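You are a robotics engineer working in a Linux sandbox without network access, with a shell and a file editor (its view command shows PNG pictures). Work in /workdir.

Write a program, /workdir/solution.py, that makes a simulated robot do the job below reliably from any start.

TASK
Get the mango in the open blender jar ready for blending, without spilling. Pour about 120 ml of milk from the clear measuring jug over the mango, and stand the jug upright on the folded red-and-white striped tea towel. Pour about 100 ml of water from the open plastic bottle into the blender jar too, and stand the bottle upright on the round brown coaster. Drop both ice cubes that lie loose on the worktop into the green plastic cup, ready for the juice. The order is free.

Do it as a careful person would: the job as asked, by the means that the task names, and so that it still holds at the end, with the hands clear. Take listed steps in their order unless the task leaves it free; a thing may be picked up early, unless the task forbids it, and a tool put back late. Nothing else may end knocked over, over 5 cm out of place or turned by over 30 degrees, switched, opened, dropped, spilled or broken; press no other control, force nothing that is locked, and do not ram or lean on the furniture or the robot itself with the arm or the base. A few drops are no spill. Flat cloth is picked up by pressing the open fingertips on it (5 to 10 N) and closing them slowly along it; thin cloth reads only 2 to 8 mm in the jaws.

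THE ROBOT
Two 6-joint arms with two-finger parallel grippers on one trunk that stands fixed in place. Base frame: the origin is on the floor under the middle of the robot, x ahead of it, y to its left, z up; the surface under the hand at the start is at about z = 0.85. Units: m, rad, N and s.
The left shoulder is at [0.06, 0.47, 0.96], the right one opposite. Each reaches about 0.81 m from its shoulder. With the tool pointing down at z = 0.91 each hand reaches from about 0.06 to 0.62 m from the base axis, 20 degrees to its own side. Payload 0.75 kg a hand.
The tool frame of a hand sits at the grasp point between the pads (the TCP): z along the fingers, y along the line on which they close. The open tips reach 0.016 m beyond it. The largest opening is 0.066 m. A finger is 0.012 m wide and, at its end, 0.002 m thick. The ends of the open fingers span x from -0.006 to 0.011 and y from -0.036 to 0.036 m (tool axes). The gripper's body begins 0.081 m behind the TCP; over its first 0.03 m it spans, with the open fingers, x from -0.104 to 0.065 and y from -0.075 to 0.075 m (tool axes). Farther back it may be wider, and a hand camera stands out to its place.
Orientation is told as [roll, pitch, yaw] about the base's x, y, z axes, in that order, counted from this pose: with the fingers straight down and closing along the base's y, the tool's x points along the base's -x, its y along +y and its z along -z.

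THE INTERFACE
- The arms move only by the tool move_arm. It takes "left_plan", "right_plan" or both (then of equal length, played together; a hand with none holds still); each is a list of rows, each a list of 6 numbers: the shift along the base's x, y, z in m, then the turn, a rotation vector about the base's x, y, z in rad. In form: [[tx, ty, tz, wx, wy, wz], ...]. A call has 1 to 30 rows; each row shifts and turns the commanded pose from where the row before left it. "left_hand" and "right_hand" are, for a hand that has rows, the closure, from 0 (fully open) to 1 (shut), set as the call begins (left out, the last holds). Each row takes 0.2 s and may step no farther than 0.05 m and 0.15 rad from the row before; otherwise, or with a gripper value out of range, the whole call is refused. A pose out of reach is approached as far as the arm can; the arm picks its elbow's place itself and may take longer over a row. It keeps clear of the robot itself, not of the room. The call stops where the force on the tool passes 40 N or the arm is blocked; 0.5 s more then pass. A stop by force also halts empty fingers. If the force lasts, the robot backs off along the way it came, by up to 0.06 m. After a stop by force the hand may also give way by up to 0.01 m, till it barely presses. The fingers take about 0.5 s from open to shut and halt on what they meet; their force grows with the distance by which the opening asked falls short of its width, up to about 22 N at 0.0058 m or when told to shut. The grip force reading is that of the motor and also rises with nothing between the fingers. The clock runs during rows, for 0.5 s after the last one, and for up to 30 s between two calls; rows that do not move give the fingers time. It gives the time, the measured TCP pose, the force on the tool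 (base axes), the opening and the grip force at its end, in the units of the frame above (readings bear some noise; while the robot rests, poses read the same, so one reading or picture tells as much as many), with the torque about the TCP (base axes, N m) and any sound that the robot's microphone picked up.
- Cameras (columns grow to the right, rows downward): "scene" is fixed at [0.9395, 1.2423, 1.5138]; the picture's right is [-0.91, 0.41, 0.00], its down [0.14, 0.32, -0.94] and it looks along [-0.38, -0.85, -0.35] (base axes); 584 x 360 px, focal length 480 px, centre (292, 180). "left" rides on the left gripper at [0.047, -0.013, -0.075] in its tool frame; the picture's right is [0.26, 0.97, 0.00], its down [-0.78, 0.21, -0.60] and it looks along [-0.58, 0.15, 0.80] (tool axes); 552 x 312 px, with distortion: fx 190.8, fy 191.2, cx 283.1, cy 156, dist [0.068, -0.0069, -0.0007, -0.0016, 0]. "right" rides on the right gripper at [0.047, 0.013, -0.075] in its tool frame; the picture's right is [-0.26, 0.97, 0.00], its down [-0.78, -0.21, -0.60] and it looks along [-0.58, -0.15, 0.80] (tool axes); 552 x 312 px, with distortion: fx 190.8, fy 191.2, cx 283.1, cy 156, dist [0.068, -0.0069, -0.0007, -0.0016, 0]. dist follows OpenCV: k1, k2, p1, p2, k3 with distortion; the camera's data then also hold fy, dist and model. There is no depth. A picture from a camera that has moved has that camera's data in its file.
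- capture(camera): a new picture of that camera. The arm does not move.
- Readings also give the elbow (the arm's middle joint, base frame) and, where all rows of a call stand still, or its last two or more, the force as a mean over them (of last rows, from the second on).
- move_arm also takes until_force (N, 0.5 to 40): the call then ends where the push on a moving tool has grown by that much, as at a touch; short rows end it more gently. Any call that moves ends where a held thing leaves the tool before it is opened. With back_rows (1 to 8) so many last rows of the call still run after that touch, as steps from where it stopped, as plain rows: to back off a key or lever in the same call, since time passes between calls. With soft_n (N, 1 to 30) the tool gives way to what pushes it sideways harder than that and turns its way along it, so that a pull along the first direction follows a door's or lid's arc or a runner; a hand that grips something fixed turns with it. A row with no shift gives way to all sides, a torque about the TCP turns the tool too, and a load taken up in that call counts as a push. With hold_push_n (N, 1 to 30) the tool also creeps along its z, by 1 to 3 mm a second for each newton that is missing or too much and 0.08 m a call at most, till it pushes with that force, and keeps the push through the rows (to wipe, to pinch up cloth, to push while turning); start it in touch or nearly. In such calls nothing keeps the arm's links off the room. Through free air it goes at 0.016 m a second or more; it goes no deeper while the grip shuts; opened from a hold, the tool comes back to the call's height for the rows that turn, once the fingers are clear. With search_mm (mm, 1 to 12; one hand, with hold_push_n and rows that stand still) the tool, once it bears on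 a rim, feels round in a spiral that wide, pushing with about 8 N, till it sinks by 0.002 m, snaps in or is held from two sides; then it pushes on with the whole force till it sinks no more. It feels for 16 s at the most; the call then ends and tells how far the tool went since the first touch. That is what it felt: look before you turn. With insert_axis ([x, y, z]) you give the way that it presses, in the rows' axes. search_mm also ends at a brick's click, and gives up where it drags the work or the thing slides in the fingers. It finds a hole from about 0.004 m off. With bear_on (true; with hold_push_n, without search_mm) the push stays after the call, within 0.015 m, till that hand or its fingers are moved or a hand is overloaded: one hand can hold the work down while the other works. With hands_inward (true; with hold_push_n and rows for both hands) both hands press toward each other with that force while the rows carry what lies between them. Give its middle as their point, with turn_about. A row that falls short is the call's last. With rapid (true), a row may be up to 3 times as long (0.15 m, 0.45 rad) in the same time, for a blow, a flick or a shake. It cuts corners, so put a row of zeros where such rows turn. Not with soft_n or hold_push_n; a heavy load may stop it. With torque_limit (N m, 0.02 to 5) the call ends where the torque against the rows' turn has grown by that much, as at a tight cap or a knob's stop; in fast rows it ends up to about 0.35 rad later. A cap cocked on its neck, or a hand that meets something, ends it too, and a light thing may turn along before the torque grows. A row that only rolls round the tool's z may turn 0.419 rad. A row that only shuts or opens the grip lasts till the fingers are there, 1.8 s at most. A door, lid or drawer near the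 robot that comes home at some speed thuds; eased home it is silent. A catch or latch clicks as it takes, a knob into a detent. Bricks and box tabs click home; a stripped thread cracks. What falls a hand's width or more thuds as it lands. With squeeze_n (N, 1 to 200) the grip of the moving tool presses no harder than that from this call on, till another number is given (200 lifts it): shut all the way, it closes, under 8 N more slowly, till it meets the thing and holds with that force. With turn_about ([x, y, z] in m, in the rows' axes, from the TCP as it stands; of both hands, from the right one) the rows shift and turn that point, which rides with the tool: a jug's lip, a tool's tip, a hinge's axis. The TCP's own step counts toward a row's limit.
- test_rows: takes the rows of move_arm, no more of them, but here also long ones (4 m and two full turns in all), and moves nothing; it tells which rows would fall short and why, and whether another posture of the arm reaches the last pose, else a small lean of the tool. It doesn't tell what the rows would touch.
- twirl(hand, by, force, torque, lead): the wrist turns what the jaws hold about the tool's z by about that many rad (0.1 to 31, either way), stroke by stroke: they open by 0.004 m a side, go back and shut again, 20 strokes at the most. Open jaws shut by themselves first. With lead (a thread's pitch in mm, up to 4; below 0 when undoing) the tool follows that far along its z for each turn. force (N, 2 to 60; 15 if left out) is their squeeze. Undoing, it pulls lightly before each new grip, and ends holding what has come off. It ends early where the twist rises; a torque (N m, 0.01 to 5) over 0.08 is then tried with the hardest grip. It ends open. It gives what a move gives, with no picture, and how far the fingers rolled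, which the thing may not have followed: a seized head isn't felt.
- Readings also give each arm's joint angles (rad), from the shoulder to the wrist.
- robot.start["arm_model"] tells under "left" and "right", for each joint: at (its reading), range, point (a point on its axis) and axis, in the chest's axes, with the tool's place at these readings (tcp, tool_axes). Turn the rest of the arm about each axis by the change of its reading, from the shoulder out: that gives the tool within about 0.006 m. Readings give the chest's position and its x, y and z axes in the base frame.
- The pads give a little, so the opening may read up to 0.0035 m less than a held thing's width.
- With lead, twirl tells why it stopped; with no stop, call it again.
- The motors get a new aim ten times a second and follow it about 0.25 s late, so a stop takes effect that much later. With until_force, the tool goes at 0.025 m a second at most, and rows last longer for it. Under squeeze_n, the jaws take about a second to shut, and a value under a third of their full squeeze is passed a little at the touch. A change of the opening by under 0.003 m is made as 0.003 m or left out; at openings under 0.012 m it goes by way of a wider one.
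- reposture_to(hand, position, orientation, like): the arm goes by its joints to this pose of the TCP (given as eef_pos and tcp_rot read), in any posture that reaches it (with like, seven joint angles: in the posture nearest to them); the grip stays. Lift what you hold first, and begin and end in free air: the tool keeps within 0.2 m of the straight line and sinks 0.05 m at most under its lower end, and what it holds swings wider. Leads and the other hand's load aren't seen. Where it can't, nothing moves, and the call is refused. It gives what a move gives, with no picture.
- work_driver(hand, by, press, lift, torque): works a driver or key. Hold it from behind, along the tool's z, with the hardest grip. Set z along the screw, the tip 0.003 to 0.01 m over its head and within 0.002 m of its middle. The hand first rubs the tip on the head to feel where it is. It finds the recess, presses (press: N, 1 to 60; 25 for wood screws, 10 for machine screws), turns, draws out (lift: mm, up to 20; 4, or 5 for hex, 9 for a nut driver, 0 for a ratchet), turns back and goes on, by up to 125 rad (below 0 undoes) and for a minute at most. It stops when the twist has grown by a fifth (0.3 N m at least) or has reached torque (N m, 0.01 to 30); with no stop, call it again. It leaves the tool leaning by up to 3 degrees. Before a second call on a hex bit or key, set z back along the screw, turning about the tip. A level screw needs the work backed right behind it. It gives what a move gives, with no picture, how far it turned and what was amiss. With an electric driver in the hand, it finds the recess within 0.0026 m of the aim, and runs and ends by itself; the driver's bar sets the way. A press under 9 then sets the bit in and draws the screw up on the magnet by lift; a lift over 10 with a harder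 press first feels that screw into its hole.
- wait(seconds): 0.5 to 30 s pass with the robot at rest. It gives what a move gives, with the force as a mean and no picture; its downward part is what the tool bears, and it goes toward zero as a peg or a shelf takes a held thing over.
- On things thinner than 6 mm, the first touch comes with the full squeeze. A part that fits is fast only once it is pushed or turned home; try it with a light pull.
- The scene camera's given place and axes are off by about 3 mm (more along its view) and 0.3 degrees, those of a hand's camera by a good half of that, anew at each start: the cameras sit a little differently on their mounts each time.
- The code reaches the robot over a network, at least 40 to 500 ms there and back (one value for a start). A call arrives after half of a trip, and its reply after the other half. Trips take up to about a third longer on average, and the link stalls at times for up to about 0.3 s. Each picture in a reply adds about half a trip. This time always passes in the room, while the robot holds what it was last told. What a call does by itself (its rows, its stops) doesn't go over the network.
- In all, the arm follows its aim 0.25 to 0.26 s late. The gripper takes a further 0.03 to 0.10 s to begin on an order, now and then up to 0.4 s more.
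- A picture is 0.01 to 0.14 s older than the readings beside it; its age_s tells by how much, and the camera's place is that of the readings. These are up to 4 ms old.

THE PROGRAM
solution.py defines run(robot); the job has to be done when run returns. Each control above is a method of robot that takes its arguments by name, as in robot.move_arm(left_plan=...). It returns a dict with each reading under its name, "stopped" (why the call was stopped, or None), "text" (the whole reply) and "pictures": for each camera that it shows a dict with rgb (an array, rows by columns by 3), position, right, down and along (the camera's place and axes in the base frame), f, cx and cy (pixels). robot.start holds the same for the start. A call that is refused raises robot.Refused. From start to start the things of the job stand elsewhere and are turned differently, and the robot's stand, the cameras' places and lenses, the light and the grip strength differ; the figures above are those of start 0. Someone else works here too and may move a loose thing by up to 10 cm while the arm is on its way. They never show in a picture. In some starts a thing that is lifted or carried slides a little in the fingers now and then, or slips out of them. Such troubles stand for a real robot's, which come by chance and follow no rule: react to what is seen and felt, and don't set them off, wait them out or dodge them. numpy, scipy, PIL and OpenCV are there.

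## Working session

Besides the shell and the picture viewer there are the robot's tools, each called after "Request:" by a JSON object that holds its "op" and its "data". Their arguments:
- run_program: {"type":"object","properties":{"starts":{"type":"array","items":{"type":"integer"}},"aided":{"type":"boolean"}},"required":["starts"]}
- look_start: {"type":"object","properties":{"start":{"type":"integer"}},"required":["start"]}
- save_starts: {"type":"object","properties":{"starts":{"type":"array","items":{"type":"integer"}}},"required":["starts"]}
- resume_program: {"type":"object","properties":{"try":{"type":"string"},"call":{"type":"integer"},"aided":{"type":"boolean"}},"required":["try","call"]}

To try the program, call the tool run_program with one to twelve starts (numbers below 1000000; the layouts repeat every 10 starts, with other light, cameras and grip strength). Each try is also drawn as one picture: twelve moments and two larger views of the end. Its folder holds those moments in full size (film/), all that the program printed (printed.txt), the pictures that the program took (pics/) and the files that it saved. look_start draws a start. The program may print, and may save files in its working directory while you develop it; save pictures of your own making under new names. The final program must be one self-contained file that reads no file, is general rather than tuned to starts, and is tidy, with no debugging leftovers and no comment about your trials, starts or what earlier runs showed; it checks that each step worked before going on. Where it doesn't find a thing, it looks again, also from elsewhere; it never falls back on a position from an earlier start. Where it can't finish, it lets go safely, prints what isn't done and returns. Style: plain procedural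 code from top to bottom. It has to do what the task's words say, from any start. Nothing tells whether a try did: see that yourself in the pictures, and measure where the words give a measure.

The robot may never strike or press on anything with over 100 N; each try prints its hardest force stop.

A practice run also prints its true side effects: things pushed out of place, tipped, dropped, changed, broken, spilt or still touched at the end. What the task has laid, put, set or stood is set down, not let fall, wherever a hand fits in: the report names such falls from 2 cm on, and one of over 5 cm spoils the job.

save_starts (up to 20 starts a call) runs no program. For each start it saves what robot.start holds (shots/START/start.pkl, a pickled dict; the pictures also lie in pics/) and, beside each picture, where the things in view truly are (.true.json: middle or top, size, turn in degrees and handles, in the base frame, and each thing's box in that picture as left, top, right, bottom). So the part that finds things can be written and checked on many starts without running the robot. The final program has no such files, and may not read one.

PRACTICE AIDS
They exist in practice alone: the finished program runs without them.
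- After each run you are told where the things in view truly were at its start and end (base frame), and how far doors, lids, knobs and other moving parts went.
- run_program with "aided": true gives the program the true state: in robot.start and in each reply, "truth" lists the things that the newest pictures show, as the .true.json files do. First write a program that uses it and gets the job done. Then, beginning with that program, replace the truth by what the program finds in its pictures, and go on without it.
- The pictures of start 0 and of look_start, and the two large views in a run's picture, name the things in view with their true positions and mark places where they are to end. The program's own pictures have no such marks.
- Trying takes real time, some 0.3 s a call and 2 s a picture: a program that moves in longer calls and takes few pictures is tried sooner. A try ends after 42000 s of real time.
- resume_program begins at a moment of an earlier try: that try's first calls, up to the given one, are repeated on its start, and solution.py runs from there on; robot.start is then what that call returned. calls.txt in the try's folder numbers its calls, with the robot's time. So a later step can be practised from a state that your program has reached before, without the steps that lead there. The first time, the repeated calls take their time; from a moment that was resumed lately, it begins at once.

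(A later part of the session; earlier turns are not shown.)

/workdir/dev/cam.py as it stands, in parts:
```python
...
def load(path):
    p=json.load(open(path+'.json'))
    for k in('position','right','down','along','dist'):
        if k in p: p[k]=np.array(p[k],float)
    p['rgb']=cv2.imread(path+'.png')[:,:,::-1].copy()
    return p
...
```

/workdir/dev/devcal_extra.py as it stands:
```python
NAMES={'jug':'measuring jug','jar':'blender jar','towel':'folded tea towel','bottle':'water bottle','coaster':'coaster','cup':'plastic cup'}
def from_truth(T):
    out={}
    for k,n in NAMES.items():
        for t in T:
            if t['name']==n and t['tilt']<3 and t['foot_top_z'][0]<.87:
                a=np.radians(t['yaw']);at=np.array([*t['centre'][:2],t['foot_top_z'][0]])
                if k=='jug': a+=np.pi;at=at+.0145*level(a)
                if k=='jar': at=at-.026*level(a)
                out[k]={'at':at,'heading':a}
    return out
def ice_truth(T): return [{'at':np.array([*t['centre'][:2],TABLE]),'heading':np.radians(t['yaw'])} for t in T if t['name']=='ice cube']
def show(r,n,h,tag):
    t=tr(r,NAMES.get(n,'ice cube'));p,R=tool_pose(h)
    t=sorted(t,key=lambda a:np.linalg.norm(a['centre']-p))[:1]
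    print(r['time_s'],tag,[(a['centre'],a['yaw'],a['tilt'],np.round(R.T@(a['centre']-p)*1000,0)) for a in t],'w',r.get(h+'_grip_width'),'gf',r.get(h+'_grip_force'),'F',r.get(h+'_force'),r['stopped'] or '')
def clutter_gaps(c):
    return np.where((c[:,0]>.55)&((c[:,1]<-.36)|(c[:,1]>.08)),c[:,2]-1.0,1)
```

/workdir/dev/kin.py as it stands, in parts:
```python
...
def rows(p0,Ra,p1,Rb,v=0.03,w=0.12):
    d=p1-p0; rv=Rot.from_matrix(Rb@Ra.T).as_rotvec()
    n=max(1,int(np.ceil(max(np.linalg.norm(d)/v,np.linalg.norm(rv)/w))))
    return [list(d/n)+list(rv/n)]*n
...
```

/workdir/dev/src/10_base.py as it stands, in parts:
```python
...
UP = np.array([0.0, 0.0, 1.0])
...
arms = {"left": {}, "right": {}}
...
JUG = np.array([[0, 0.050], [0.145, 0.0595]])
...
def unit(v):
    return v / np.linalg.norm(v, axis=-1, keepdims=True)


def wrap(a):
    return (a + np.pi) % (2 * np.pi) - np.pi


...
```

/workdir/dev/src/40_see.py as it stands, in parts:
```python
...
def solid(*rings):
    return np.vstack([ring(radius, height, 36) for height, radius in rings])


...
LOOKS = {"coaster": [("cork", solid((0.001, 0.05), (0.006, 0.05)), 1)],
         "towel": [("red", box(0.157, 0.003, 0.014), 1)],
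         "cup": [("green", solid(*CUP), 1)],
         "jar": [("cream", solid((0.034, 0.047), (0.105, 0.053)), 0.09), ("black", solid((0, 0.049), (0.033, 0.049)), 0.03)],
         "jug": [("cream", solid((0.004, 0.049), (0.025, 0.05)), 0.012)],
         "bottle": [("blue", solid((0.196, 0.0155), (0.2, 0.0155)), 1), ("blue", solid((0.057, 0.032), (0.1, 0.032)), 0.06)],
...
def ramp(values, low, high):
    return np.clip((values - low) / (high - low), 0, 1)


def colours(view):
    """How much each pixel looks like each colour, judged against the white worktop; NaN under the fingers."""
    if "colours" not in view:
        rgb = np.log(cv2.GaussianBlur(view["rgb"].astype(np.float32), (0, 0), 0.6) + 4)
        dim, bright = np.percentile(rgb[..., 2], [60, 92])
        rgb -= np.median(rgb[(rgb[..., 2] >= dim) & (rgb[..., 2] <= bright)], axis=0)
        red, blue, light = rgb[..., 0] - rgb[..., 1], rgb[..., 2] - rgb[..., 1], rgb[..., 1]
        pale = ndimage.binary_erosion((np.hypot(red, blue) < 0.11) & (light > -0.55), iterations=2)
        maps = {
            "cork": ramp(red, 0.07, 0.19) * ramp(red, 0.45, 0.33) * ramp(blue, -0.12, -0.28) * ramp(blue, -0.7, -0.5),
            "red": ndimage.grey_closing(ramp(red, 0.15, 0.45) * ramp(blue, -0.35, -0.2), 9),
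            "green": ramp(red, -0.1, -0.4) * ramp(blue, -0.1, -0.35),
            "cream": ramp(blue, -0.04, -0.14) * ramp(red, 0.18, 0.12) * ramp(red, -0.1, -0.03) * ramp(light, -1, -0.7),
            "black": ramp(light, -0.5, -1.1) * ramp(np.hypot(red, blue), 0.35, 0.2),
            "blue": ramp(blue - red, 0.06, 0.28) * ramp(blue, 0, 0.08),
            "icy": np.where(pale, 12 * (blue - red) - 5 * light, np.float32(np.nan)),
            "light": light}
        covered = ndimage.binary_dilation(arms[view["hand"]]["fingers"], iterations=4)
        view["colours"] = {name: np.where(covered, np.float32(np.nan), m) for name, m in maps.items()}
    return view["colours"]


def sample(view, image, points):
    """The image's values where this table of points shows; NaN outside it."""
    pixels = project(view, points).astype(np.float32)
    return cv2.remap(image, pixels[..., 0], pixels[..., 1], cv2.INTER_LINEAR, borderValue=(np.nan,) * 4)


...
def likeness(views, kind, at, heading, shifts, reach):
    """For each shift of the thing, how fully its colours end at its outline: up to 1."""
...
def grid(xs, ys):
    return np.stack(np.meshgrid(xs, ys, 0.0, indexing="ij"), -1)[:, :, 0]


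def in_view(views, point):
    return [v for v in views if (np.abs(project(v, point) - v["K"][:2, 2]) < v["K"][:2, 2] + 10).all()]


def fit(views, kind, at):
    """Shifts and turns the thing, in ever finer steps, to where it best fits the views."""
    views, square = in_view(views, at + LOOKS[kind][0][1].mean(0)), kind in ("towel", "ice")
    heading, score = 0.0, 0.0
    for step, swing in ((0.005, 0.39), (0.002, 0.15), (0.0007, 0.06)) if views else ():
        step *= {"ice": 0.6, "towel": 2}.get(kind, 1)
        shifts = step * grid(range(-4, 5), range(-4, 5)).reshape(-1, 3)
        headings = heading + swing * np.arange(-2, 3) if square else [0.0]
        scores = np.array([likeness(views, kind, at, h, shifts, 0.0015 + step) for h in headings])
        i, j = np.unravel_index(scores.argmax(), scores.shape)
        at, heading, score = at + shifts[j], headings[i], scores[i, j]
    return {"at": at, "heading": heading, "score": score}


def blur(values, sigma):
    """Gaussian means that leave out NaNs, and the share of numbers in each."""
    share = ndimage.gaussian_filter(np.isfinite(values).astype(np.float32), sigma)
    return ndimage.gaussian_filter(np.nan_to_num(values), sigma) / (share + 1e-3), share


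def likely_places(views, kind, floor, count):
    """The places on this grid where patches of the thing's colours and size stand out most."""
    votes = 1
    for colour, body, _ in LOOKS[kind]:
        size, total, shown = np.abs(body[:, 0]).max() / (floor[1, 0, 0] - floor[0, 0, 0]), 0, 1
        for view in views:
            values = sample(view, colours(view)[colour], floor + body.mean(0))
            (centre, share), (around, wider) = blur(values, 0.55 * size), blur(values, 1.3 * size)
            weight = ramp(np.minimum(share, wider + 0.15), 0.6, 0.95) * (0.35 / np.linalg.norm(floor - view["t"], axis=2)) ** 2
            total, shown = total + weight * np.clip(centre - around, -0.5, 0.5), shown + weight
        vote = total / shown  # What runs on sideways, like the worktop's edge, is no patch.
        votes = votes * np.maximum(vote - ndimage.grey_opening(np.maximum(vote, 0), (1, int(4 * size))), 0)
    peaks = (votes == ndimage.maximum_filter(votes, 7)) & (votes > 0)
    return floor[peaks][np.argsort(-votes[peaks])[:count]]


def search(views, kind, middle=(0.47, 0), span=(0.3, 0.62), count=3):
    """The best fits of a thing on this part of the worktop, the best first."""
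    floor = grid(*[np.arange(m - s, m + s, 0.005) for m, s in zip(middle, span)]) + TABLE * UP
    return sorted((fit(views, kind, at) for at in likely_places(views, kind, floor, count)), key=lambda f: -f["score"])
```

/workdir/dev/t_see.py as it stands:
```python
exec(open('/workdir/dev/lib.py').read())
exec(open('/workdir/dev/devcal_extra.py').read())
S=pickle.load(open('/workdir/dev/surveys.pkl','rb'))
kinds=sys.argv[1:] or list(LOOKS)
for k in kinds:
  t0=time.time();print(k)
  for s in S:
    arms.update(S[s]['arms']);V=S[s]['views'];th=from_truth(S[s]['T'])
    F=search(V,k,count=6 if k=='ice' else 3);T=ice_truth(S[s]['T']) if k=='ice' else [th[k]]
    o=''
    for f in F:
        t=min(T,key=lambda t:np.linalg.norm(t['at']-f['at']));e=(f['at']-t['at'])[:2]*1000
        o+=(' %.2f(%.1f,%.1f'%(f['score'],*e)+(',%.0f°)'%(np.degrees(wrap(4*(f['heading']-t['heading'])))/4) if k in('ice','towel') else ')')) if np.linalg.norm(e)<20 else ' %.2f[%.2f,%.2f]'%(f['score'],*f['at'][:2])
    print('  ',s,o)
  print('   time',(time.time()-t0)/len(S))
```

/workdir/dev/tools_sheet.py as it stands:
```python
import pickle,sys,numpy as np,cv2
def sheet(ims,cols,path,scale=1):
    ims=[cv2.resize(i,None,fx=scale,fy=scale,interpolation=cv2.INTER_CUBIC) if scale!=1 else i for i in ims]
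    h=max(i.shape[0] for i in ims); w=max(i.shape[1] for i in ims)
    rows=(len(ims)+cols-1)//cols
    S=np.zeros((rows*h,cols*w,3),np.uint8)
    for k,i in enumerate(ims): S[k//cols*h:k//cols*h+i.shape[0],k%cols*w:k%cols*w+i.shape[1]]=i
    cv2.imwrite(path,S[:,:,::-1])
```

```bash
cd /workdir/dev; cat > /tmp/b3.py <<'E'
exec(open('/workdir/dev/lib.py').read())
exec(open('/workdir/dev/devcal_extra.py').read())
import warnings;warnings.simplefilter('ignore')
S=pickle.load(open('/workdir/dev/surveys.pkl','rb'))
out=[]
for s in (0,1,2,3,5,8):
    arms.update(S[s]['arms']);V=S[s]['views'];f=search(V,'jug',count=1)[0];h=from_truth(S[s]['T'])['jug']['heading']
    A=h+np.radians(np.arange(-90,270,1.))[None];rows=[]
    def P(r,z): r,z=np.broadcast_arrays(np.array(r,float),np.array(z,float));return f['at']+np.stack([r[:,None]*np.cos(A),r[:,None]*np.sin(A),z[:,None]+0*A],-1)
    V=[v for v in V if np.linalg.norm(v['t']-f['at'])<.55]
    for v in V:
        L=colours(v)['light'];v['g']=np.minimum(ndimage.gaussian_gradient_magnitude(L,.8),.04)/.04
        rgb=np.log(v['rgb'].astype(np.float32)+4);r=rgb[...,0]-rgb[...,1];v['r']=np.clip((ndimage.gaussian_filter(r,.8)-ndimage.median_filter(r,9))/.04,0,1)+0*L
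    for key,pts in (('g',P(np.arange(.04,.12,.001),.145)),('g',P(np.arange(.05,.12,.001),.131)),('g',P(.0975,np.arange(.145,.015,-.002))),('r',P(np.interp(np.arange(.145,.015,-.002),*JUG.T),np.arange(.145,.015,-.002)))):
        X=np.array([sample(v,v[key],pts) for v in V]);rows.append(np.nanmedian(X,0) if key=='g' else np.nanmean(X,0)*2);rows.append(np.ones((2,360)))
    out.append(np.dstack([(np.clip(np.nan_to_num(np.vstack(rows)),0,1)*255).astype(np.uint8)]*3))
sheet(out,3,'/workdir/tmp/a.png',1.3)
E
python3 /tmp/b3.py && echo ok
```

```text
ok
```

View /workdir/tmp/a.png

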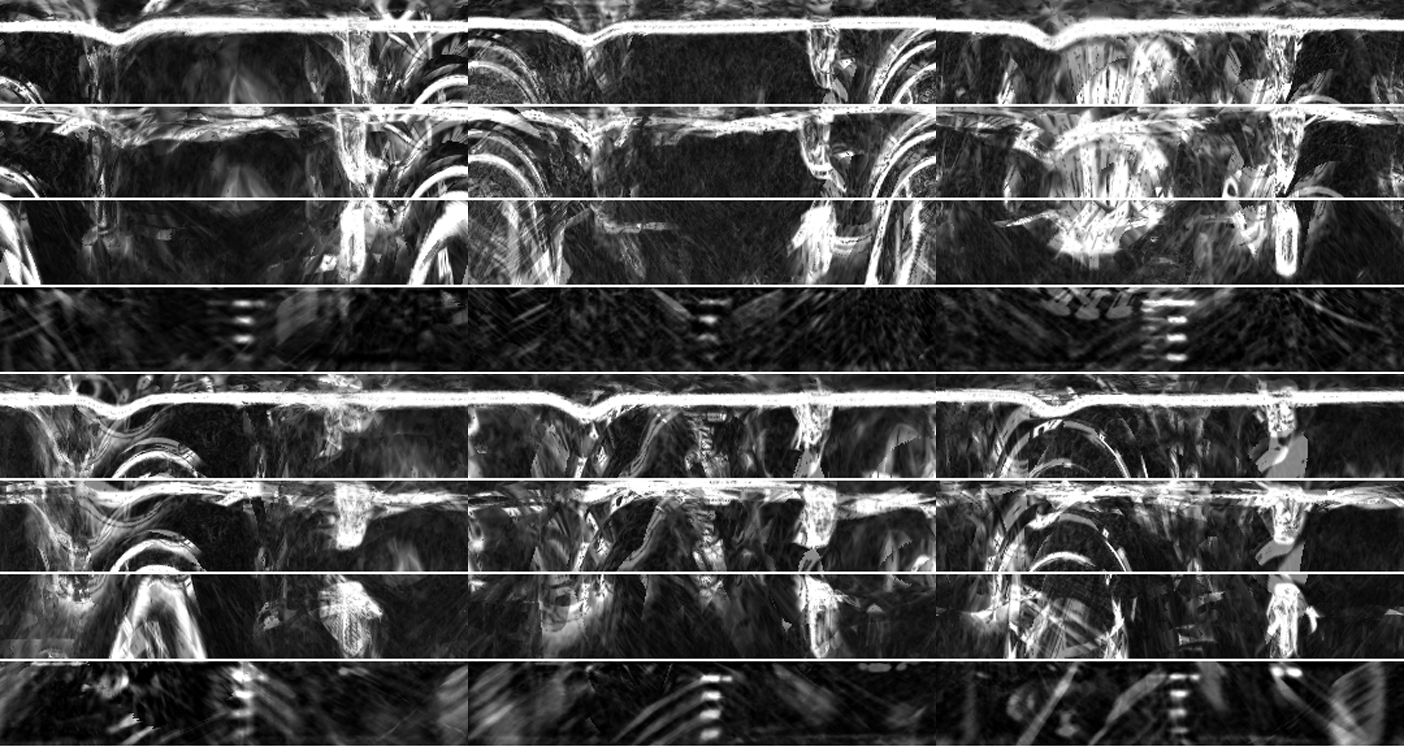

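```bash
cd /workdir/dev; python3 - <<'E'
p='/workdir/dev/src/40_see.py';a=open(p).read()
a=a.replace('''            "light": light}''','''            "line": ramp(ndimage.black_tophat(light, 7), 0.02, 0.2),
            "mark": ramp(ndimage.white_tophat(cv2.GaussianBlur(red, (0, 0), 0.6), 7), 0.01, 0.06),
            "light": light}''')
a=a.replace('''(0.025, 0.05)), 0.012)],''','''(0.025, 0.05)), 0.012), ("line", solid((0.145, 0.0595)), 1)],''')
a=a.replace('''    for colour, body, _ in LOOKS[kind]:
''','''    for colour, body, _ in LOOKS[kind][:1 if kind == "jug" else 2]:
''')
open(p,'w').write(a)
E
python3 t_see.py jug; cat > /tmp/b4.py <<'E'
exec(open('/workdir/dev/lib.py').read())
exec(open('/workdir/dev/devcal_extra.py').read())
import warnings;warnings.simplefilter('ignore')
S=pickle.load(open('/workdir/dev/surveys.pkl','rb'))
R=np.arange(.05,.08,.0005);Z=np.arange(.03,.15,.001);ang=np.arange(-180,180,1.);acc={}
for s in S:
    arms.update(S[s]['arms']);V=S[s]['views'];f=search(V,'jug',count=1)[0];h=from_truth(S[s]['T'])['jug']['heading']
    A=h+np.radians(ang)[None]
    def P(r,z): r,z=np.broadcast_arrays(np.array(r,float),np.array(z,float));return f['at']+np.stack([r[:,None]*np.cos(A),r[:,None]*np.sin(A),z[:,None]+0*A],-1)
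    for v in V:
      if np.linalg.norm(v['t']-f['at'])<.5:
        for z in (.139,.142,.145,.148): acc.setdefault(z,[]).append(sample(v,colours(v)['line'],P(R,z)))
        acc.setdefault('m',[]).append(sample(v,colours(v)['mark'],P(np.interp(Z,*JUG.T),Z)))
for z in (.139,.142,.145,.148):
    m=np.nanmean(acc[z],0);print(z,[(int(a),round(R[m[:,180+a].argmax()]*1000,1),round(float(m[:,180+a].max()),2)) for a in (-90,-40,-30,-20,-15,-10,-5,0,5,10,15,20,30,40,90)].__repr__().replace('np.float64',''))
m=np.nanmean(acc['m'],0);print(np.round(m[:,180+88:180+100].mean(1)*100).astype(int));
pk=[i for i in range(len(Z)) if m[i,268:280].mean()==m[max(0,i-8):i+9,268:280].mean(1).max()];print(Z[pk]);print(np.round(m[pk,180+60:180+115:2]*100).astype(int))
E
python3 /tmp/b4.py
```

```text
jug
   0  0.18(4.6,2.0) 0.09[0.65,0.47] 0.05[0.51,0.10]
   1  0.24(1.2,1.7) 0.07[0.51,0.06] 0.06[0.65,0.41]
   2  0.16(-1.8,-4.3) 0.06[0.64,0.36] 0.05[0.50,-0.01]
   3  0.23(-4.6,0.2) 0.07[0.63,0.42] 0.05[0.48,0.07]
   4  0.21(0.8,0.7) 0.08[0.68,0.37] 0.05[0.56,-0.01]
   5  0.27(0.1,1.7) 0.06[0.63,0.37] 0.06[0.49,0.02]
   6  0.18(1.3,-4.6) 0.09[0.69,0.41] 0.06[0.56,0.05]
   7  0.18(-4.9,-1.3) 0.08[0.68,0.42] 0.06[0.54,0.07]
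   8  0.33(-6.4,1.7) 0.07[0.63,0.31] 0.05[0.48,-0.07]
   9  0.15(-1.8,-4.0) 0.08[0.66,0.40] 0.06[0.50,0.05]
   time 1.0030548810958861
0.139 [(-90, (57.0), 0.51), (-40, (59.5), 0.45), (-30, (60.5), 0.49), (-20, (63.5), 0.47), (-15, (65.0), 0.5), (-10, (68.0), 0.44), (-5, (67.0), 0.39), (0, (68.0), 0.36), (5, (70.0), 0.39), (10, (67.5), 0.38), (15, (68.5), 0.4), (20, (63.0), 0.44), (30, (60.0), 0.45), (40, (59.0), 0.45), (90, (60.0), 0.54)]
0.142 [(-90, (57.5), 0.71), (-40, (59.0), 0.56), (-30, (60.0), 0.54), (-20, (62.0), 0.53), (-15, (65.5), 0.56), (-10, (67.5), 0.46), (-5, (69.5), 0.45), (0, (70.5), 0.45), (5, (69.5), 0.48), (10, (68.5), 0.51), (15, (66.0), 0.55), (20, (64.0), 0.6), (30, (61.0), 0.56), (40, (59.0), 0.55), (90, (59.5), 0.69)]
0.145 [(-90, (58.0), 0.79), (-40, (58.5), 0.65), (-30, (59.5), 0.65), (-20, (62.5), 0.65), (-15, (65.5), 0.67), (-10, (68.5), 0.6), (-5, (70.5), 0.62), (0, (71.0), 0.6), (5, (70.0), 0.57), (10, (68.0), 0.62), (15, (65.5), 0.63), (20, (63.0), 0.66), (30, (60.5), 0.66), (40, (59.5), 0.65), (90, (59.0), 0.74)]
0.148 [(-90, (59.0), 0.51), (-40, (59.0), 0.61), (-30, (60.0), 0.6), (-20, (63.0), 0.61), (-15, (65.5), 0.63), (-10, (68.5), 0.6), (-5, (71.0), 0.59), (0, (72.0), 0.55), (5, (70.5), 0.53), (10, (68.5), 0.52), (15, (65.0), 0.57), (20, (61.5), 0.55), (30, (59.5), 0.58), (40, (60.0), 0.57), (90, (58.0), 0.6)]
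[ 9 10 12 13 14 15 16 15 15 14 12 11  9  8  6  5  4  4  4  4  4  5  5  5  6  6  7  9 10 12 15 18 21 24 27 29 31 32 31 28 24 20 16 13 10  7  5  4  3  3  4  4  5  6  7  8  9 12 14 17 20 24 27 30 32 34
 33 30 27 22 18 14 11  8  7  7  7  6  6  6  7  8  9 10 12 14 18 22 27 31 34 35 33 30 25 20 16 13 10  8  6  5  5  5  6  7  8  8  9  9 10 10  9  8  8  8  7  7  6  7]
[0.036 0.067 0.095 0.121 0.141]
[[ 2  2  2  2  2  2  2  2  1  2  1  1  2  4  7 12 17 19 19 17 14 10  6  3  2  1  1  1]
 [ 2  2  2  2  3  3  3  3  3  3  3  3  5 12 19 27 35 38 38 32 23 14  8  5  4  4  3  3]
 [ 4  3  4  3  4  4  6  7  6  6  6  6  7 12 17 27 35 41 42 36 26 16  9  5  4  4  5  5]
 [ 6  7  6  7  9 12 13 12 11 14 15 15 16 20 24 30 37 39 39 36 32 28 26 25 23 20 13  9]
 [ 8  9  7  7  7  8  8  7  7  9 11 11 13 12 12 12 10  9  8  7  8  7  5  5  5  6  7  8]]
```

```bash
cd /workdir/dev; python3 - <<'E'
p='/workdir/dev/src/40_see.py';a=open(p).read()
a=a.replace('solid((0.145, 0.0595))','solid((0.145, 0.0608))')
old=a[a.index('def fit('):a.index('def blur')]
new='''def spout_heading(views, at):
    """Where the jug's spout points, from the bulge of its rim and the red marks of its scale; and how clear that is."""
    headings, beside = np.radians(np.arange(360))[:, None], np.radians(np.arange(-16, 17, 4))
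    marks = np.array([0.036, 0.067, 0.095, 0.121])
    signs = [("line", 1, beside, 0.0585 + 0.0125 * np.exp(-(beside / 0.345) ** 2), 0.145),
             ("line", -1, beside, 0.0585, 0.145),
             ("mark", 1, 1.66, np.interp(marks, *JUG.T), marks),
             ("mark", -1, 1.66, np.interp(marks, *JUG.T), marks - 0.014)]
    score = 0
    for colour, sign, angle, radius, height in signs:
        points = at + np.stack(np.broadcast_arrays(radius * np.cos(headings + angle), radius * np.sin(headings + angle), height), -1)
        values = np.array([sample(view, colours(view)[colour], points) for view in views])
        weights = np.isfinite(values) / np.array([np.linalg.norm(view["t"] - at) for view in views])[:, None, None] ** 2
        usual = np.nansum(values * weights) / (weights.sum() + 1e-6)
        score += sign * (np.nansum((values - usual) * weights, 0) / (weights.sum(0) + 3)).mean(1)
    score = ndimage.gaussian_filter1d(score, 1.5, mode="wrap")
    best = score.argmax()
    return headings[best, 0], score[best] - np.roll(score, -best)[20:-20].max()


def fit(views, kind, at):
    """Shifts and turns the thing, in ever finer steps, to where it best fits the views."""
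    views, heading = in_view(views, at + LOOKS[kind][0][1].mean(0)), 0.0
    if not views:
        return {"at": at, "heading": heading, "score": 0.0}
    for step, swing in ((0.005, 0.39), (0.002, 0.15), (0.0007, 0.06)):
        step *= {"ice": 0.6, "towel": 2}.get(kind, 1)
        shifts = step * grid(range(-4, 5), range(-4, 5)).reshape(-1, 3)
        headings = heading + swing * np.arange(-2, 3) if kind in ("towel", "ice") else [0.0]
        scores = np.array([likeness(views, kind, at, h, shifts, 0.0015 + step) for h in headings])
        i, j = np.unravel_index(scores.argmax(), scores.shape)
        at, heading = at + shifts[j], headings[i]
    return {"at": at, "heading": heading, "score": likeness(views, kind, at, heading, np.zeros((1, 3)), 0.005)[0]}


'''
open(p,'w').write(a.replace(old,new))
E
cat > /tmp/b5.py <<'E'
exec(open('/workdir/dev/lib.py').read())
exec(open('/workdir/dev/devcal_extra.py').read())
S=pickle.load(open('/workdir/dev/surveys.pkl','rb'))
for s in S:
    arms.update(S[s]['arms']);V=S[s]['views'];f=search(V,'jug',count=1)[0];t=from_truth(S[s]['T'])['jug'];h=t['heading']
    a,c=spout_heading(V,f['at']);o='%.2f %s yaw %.0f clear %.2f | '%(f['score'],((f['at']-t['at'])[:2]*1000).round(1),np.degrees(wrap(a-h)),c)
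    for v in sorted(V,key=lambda v:np.linalg.norm(v['t']-f['at']))[:5]:
        g=fit([v],'jug',f['at']+[.008,.008,0]);a,c=spout_heading([v],g['at']);o+=' (%.2f %.0fmm %.0f° %.2f)'%(g['score'],np.linalg.norm(g['at']-f['at'])*1000,np.degrees(wrap(a-h)),c)
    print(s,o)
arms.update(S[7]['arms']);t=from_truth(S[7]['T'])['jug']
for v in pickle.load(open(f'/workdir/runs/005_start7/log.pkl','rb'))[:9]:
    g=search([v],'jug',t['at'][:2],(.15,.15),2);g=g[0];a,c=spout_heading([v],g['at']);d=v['t']-t['at']-.07*UP
    print('d %.2f dip %.0f'%(np.linalg.norm(d),np.degrees(np.arcsin(unit(d)[2]))),'%.2f'%g['score'],((g['at']-t['at'])[:2]*1000).round(1),'%.0f %.2f'%(np.degrees(wrap(a-t['heading'])),c))
E
python3 /tmp/b5.py
```

```text
0 0.45 [4.  2.1] yaw 0 clear 0.90 |  (0.00 11mm -174° 0.14) (0.49 2mm -3° 0.28) (0.00 11mm 82° 0.00) (0.00 11mm 5° 0.02) (0.37 0mm 1° 0.91)
1 0.53 [0.5 0.4] yaw -1 clear 0.78 |  (0.00 11mm 96° 0.00) (0.00 11mm 96° 0.00) (0.51 1mm 1° 0.88) (0.40 1mm -2° 0.83) (0.59 2mm -3° 0.18)
2 0.46 [-0.4 -3.6] yaw -2 clear 0.81 |  (0.00 11mm 22° 0.00) (0.00 11mm 22° 0.00) (0.48 1mm -5° 0.13) (0.45 3mm 5° 0.57) (0.33 1mm 0° 0.81)
3 0.48 [-6.   0.2] yaw 0 clear 0.86 |  (0.00 11mm -151° 0.00) (0.00 11mm -149° 0.00) (0.57 1mm 17° 0.04) (0.46 0mm 1° 0.57) (0.31 2mm 169° 0.27)
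4 0.47 [2.2 0.1] yaw 0 clear 0.93 |  (0.00 11mm 83° 0.00) (0.00 11mm 83° 0.00) (0.48 1mm 2° 0.48) (0.44 1mm 0° 0.97) (0.45 1mm -1° 0.31)
5 0.59 [-0.2  0.4] yaw 1 clear 1.12 |  (0.00 11mm -140° 0.00) (0.00 11mm -140° 0.00) (0.50 1mm 2° 0.30) (0.62 1mm 1° 0.31) (0.63 2mm -1° 0.21)
6 0.38 [ 2.  -4.6] yaw -1 clear 0.62 |  (0.00 11mm -2° 0.09) (0.00 11mm 3° 0.00) (0.66 5mm -1° 0.20) (0.54 2mm -2° 0.26) (0.50 1mm -39° 0.11)
7 0.41 [-5.   0.1] yaw 1 clear 0.98 |  (0.00 11mm 50° 0.00) (0.00 11mm 123° 0.00) (0.58 2mm 0° 0.30) (0.64 6mm -1° 0.14) (0.59 2mm 1° 1.08)
8 0.54 [-6.7  1.7] yaw 0 clear 0.69 |  (0.00 11mm -171° 0.00) (0.00 11mm -171° 0.00) (0.44 1mm -4° 0.32) (0.56 1mm 95° 0.05) (0.71 0mm 0° 1.08)
9 0.37 [-1.1 -6. ] yaw -1 clear 0.77 |  (0.00 11mm 56° 0.00) (0.00 11mm 56° 0.00) (0.59 1mm 0° 0.37) (0.54 3mm 1° 0.75) (0.50 3mm 3° 0.66)
d 0.28 dip 45 0.61 [-6.4 -3.6] -2 0.18
d 0.23 dip 21 0.30 [-8.7 -5. ] 3 0.40
d 0.21 dip 9 0.50 [-10.   -6.3] -1 0.25
d 0.21 dip 15 0.34 [-5.  -5.7] 0 0.19
d 0.22 dip 31 0.24 [-0.2 -1.9] -97 0.05
d 0.27 dip 64 0.47 [-3. -2.] 3 1.09
d 0.29 dip 71 0.42 [-3. -1.] 0 0.58
d 0.30 dip 85 0.28 [-2.  -0.7] 0 0.49
d 0.40 dip 51 0.47 [-4.3 -2. ] 1 0.48
```

```bash
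cd /workdir/dev; cat probe_survey.py | tail -25
```

```text
import pickle
def run(robot):
    r=robot.start
    cmd={h:pose(r,h) for h in SIDE}; home=dict(cmd)
    log=[dict(h=h,r={k:v for k,v in r.items() if k!='pictures'},pic=r['pictures'][h],truth=r.get('truth')) for h in SIDE]
    def go(h,p,R,look=True):
        pl=rows(*cmd[h],p,R,0.045,0.14)+[[0]*6]*2
        r=robot.move_arm(**{h+'_plan':pl})
        cmd[h]=(p,R)
        if r['stopped']: print('STOP',r['stopped'])
        if look:
            c=robot.capture(camera=h)
            log.append(dict(h=h,cmd=(p,R),r={k:v for k,v in r.items() if k!='pictures'},pic=c['pictures'][h],truth=c.get('truth')))
    for h in SIDE:
        for k in range(len(SURVEY)): go(h,*survey_pose(h,k))
        go(h,*home[h],False)
    pickle.dump(dict(log=log,start=robot.start),open('cal.pkl','wb'))
```

```bash
cd /workdir; ls -la dev dev/src; wc -l dev/src/*.py
```

```text
dev:
total 100660
drwxr-xr-x 3 agent agent      4096 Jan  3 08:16 .
drwxr-xr-x 9 agent agent      4096 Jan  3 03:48 ..
-rw-r--r-- 1 agent agent      3911 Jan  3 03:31 ba.py
-rw-r--r-- 1 agent agent       612 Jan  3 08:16 cache.py
-rw-r--r-- 1 agent agent       842 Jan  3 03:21 cam.py
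-rw-r--r-- 1 agent agent      1062 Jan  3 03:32 chk.py
-rw-r--r-- 1 agent agent     12793 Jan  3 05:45 devcal.py
-rw-r--r-- 1 agent agent      1127 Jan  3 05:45 devcal_extra.py
-rw-r--r-- 1 agent agent      4617 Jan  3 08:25 fake.py
-rw-r--r-- 1 agent agent      2118 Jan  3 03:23 kin.py
-rw-r--r-- 1 agent agent     33027 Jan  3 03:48 layouts.pkl
-rw-r--r-- 1 agent agent      1800 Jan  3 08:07 lib.py
-rwxr-xr-x 1 agent agent       230 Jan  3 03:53 mk.sh
-rw-r--r-- 1 agent agent      1740 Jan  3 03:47 mkcal.py
-rw-r--r-- 1 agent agent      1100 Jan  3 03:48 p1.py
-rw-r--r-- 1 agent agent      1225 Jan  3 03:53 p2.py
-rw-r--r-- 1 agent agent      1796 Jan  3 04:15 p3.py
-rw-r--r-- 1 agent agent      1781 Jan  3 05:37 p4.py
-rw-r--r-- 1 agent agent      3747 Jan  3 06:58 p5.py
-rw-r--r-- 1 agent agent      1271 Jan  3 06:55 p6.py
-rw-r--r-- 1 agent agent      1617 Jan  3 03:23 probe_cal.py
-rw-r--r-- 1 agent agent       783 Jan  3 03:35 probe_survey.py
-rw-r--r-- 1 agent agent      3305 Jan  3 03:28 sfm.py
drwxr-xr-x 2 agent agent      4096 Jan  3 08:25 src
-rw-r--r-- 1 agent agent       389 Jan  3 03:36 survey_def.py
-rw-r--r-- 1 agent agent 102897246 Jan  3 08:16 surveys.pkl
-rw-r--r-- 1 agent agent      1146 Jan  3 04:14 t1.py
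-rw-r--r-- 1 agent agent       369 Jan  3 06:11 t2.py
-rw-r--r-- 1 agent agent       230 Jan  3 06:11 t3.py
-rw-r--r-- 1 agent agent      1009 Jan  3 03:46 t_cal.py
-rw-r--r-- 1 agent agent       795 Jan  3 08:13 t_see.py
-rw-r--r-- 1 agent agent       450 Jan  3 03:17 tools_sheet.py

dev/src:
total 80
drwxr-xr-x 2 agent agent  4096 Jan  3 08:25 .
drwxr-xr-x 3 agent agent  4096 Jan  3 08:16 ..
-rw-r--r-- 1 agent agent  7248 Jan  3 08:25 10_base.py
-rw-r--r-- 1 agent agent  7459 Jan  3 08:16 20_calib.py
-rw-r--r-- 1 agent agent  8833 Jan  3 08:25 25_plan.py
-rw-r--r-- 1 agent agent  2993 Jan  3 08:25 30_motion.py
-rw-r--r-- 1 agent agent 12507 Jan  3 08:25 40_see.py
-rw-r--r-- 1 agent agent  7450 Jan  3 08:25 60_options.py
-rw-r--r-- 1 agent agent 12110 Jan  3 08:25 70_skills.py
-rw-r--r-- 1 agent agent  1782 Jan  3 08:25 90_main.py
  201 dev/src/10_base.py
  137 dev/src/20_calib.py
  180 dev/src/25_plan.py
   74 dev/src/30_motion.py
  215 dev/src/40_see.py
  139 dev/src/60_options.py
  271 dev/src/70_skills.py
   53 dev/src/90_main.py
 1270 total
```

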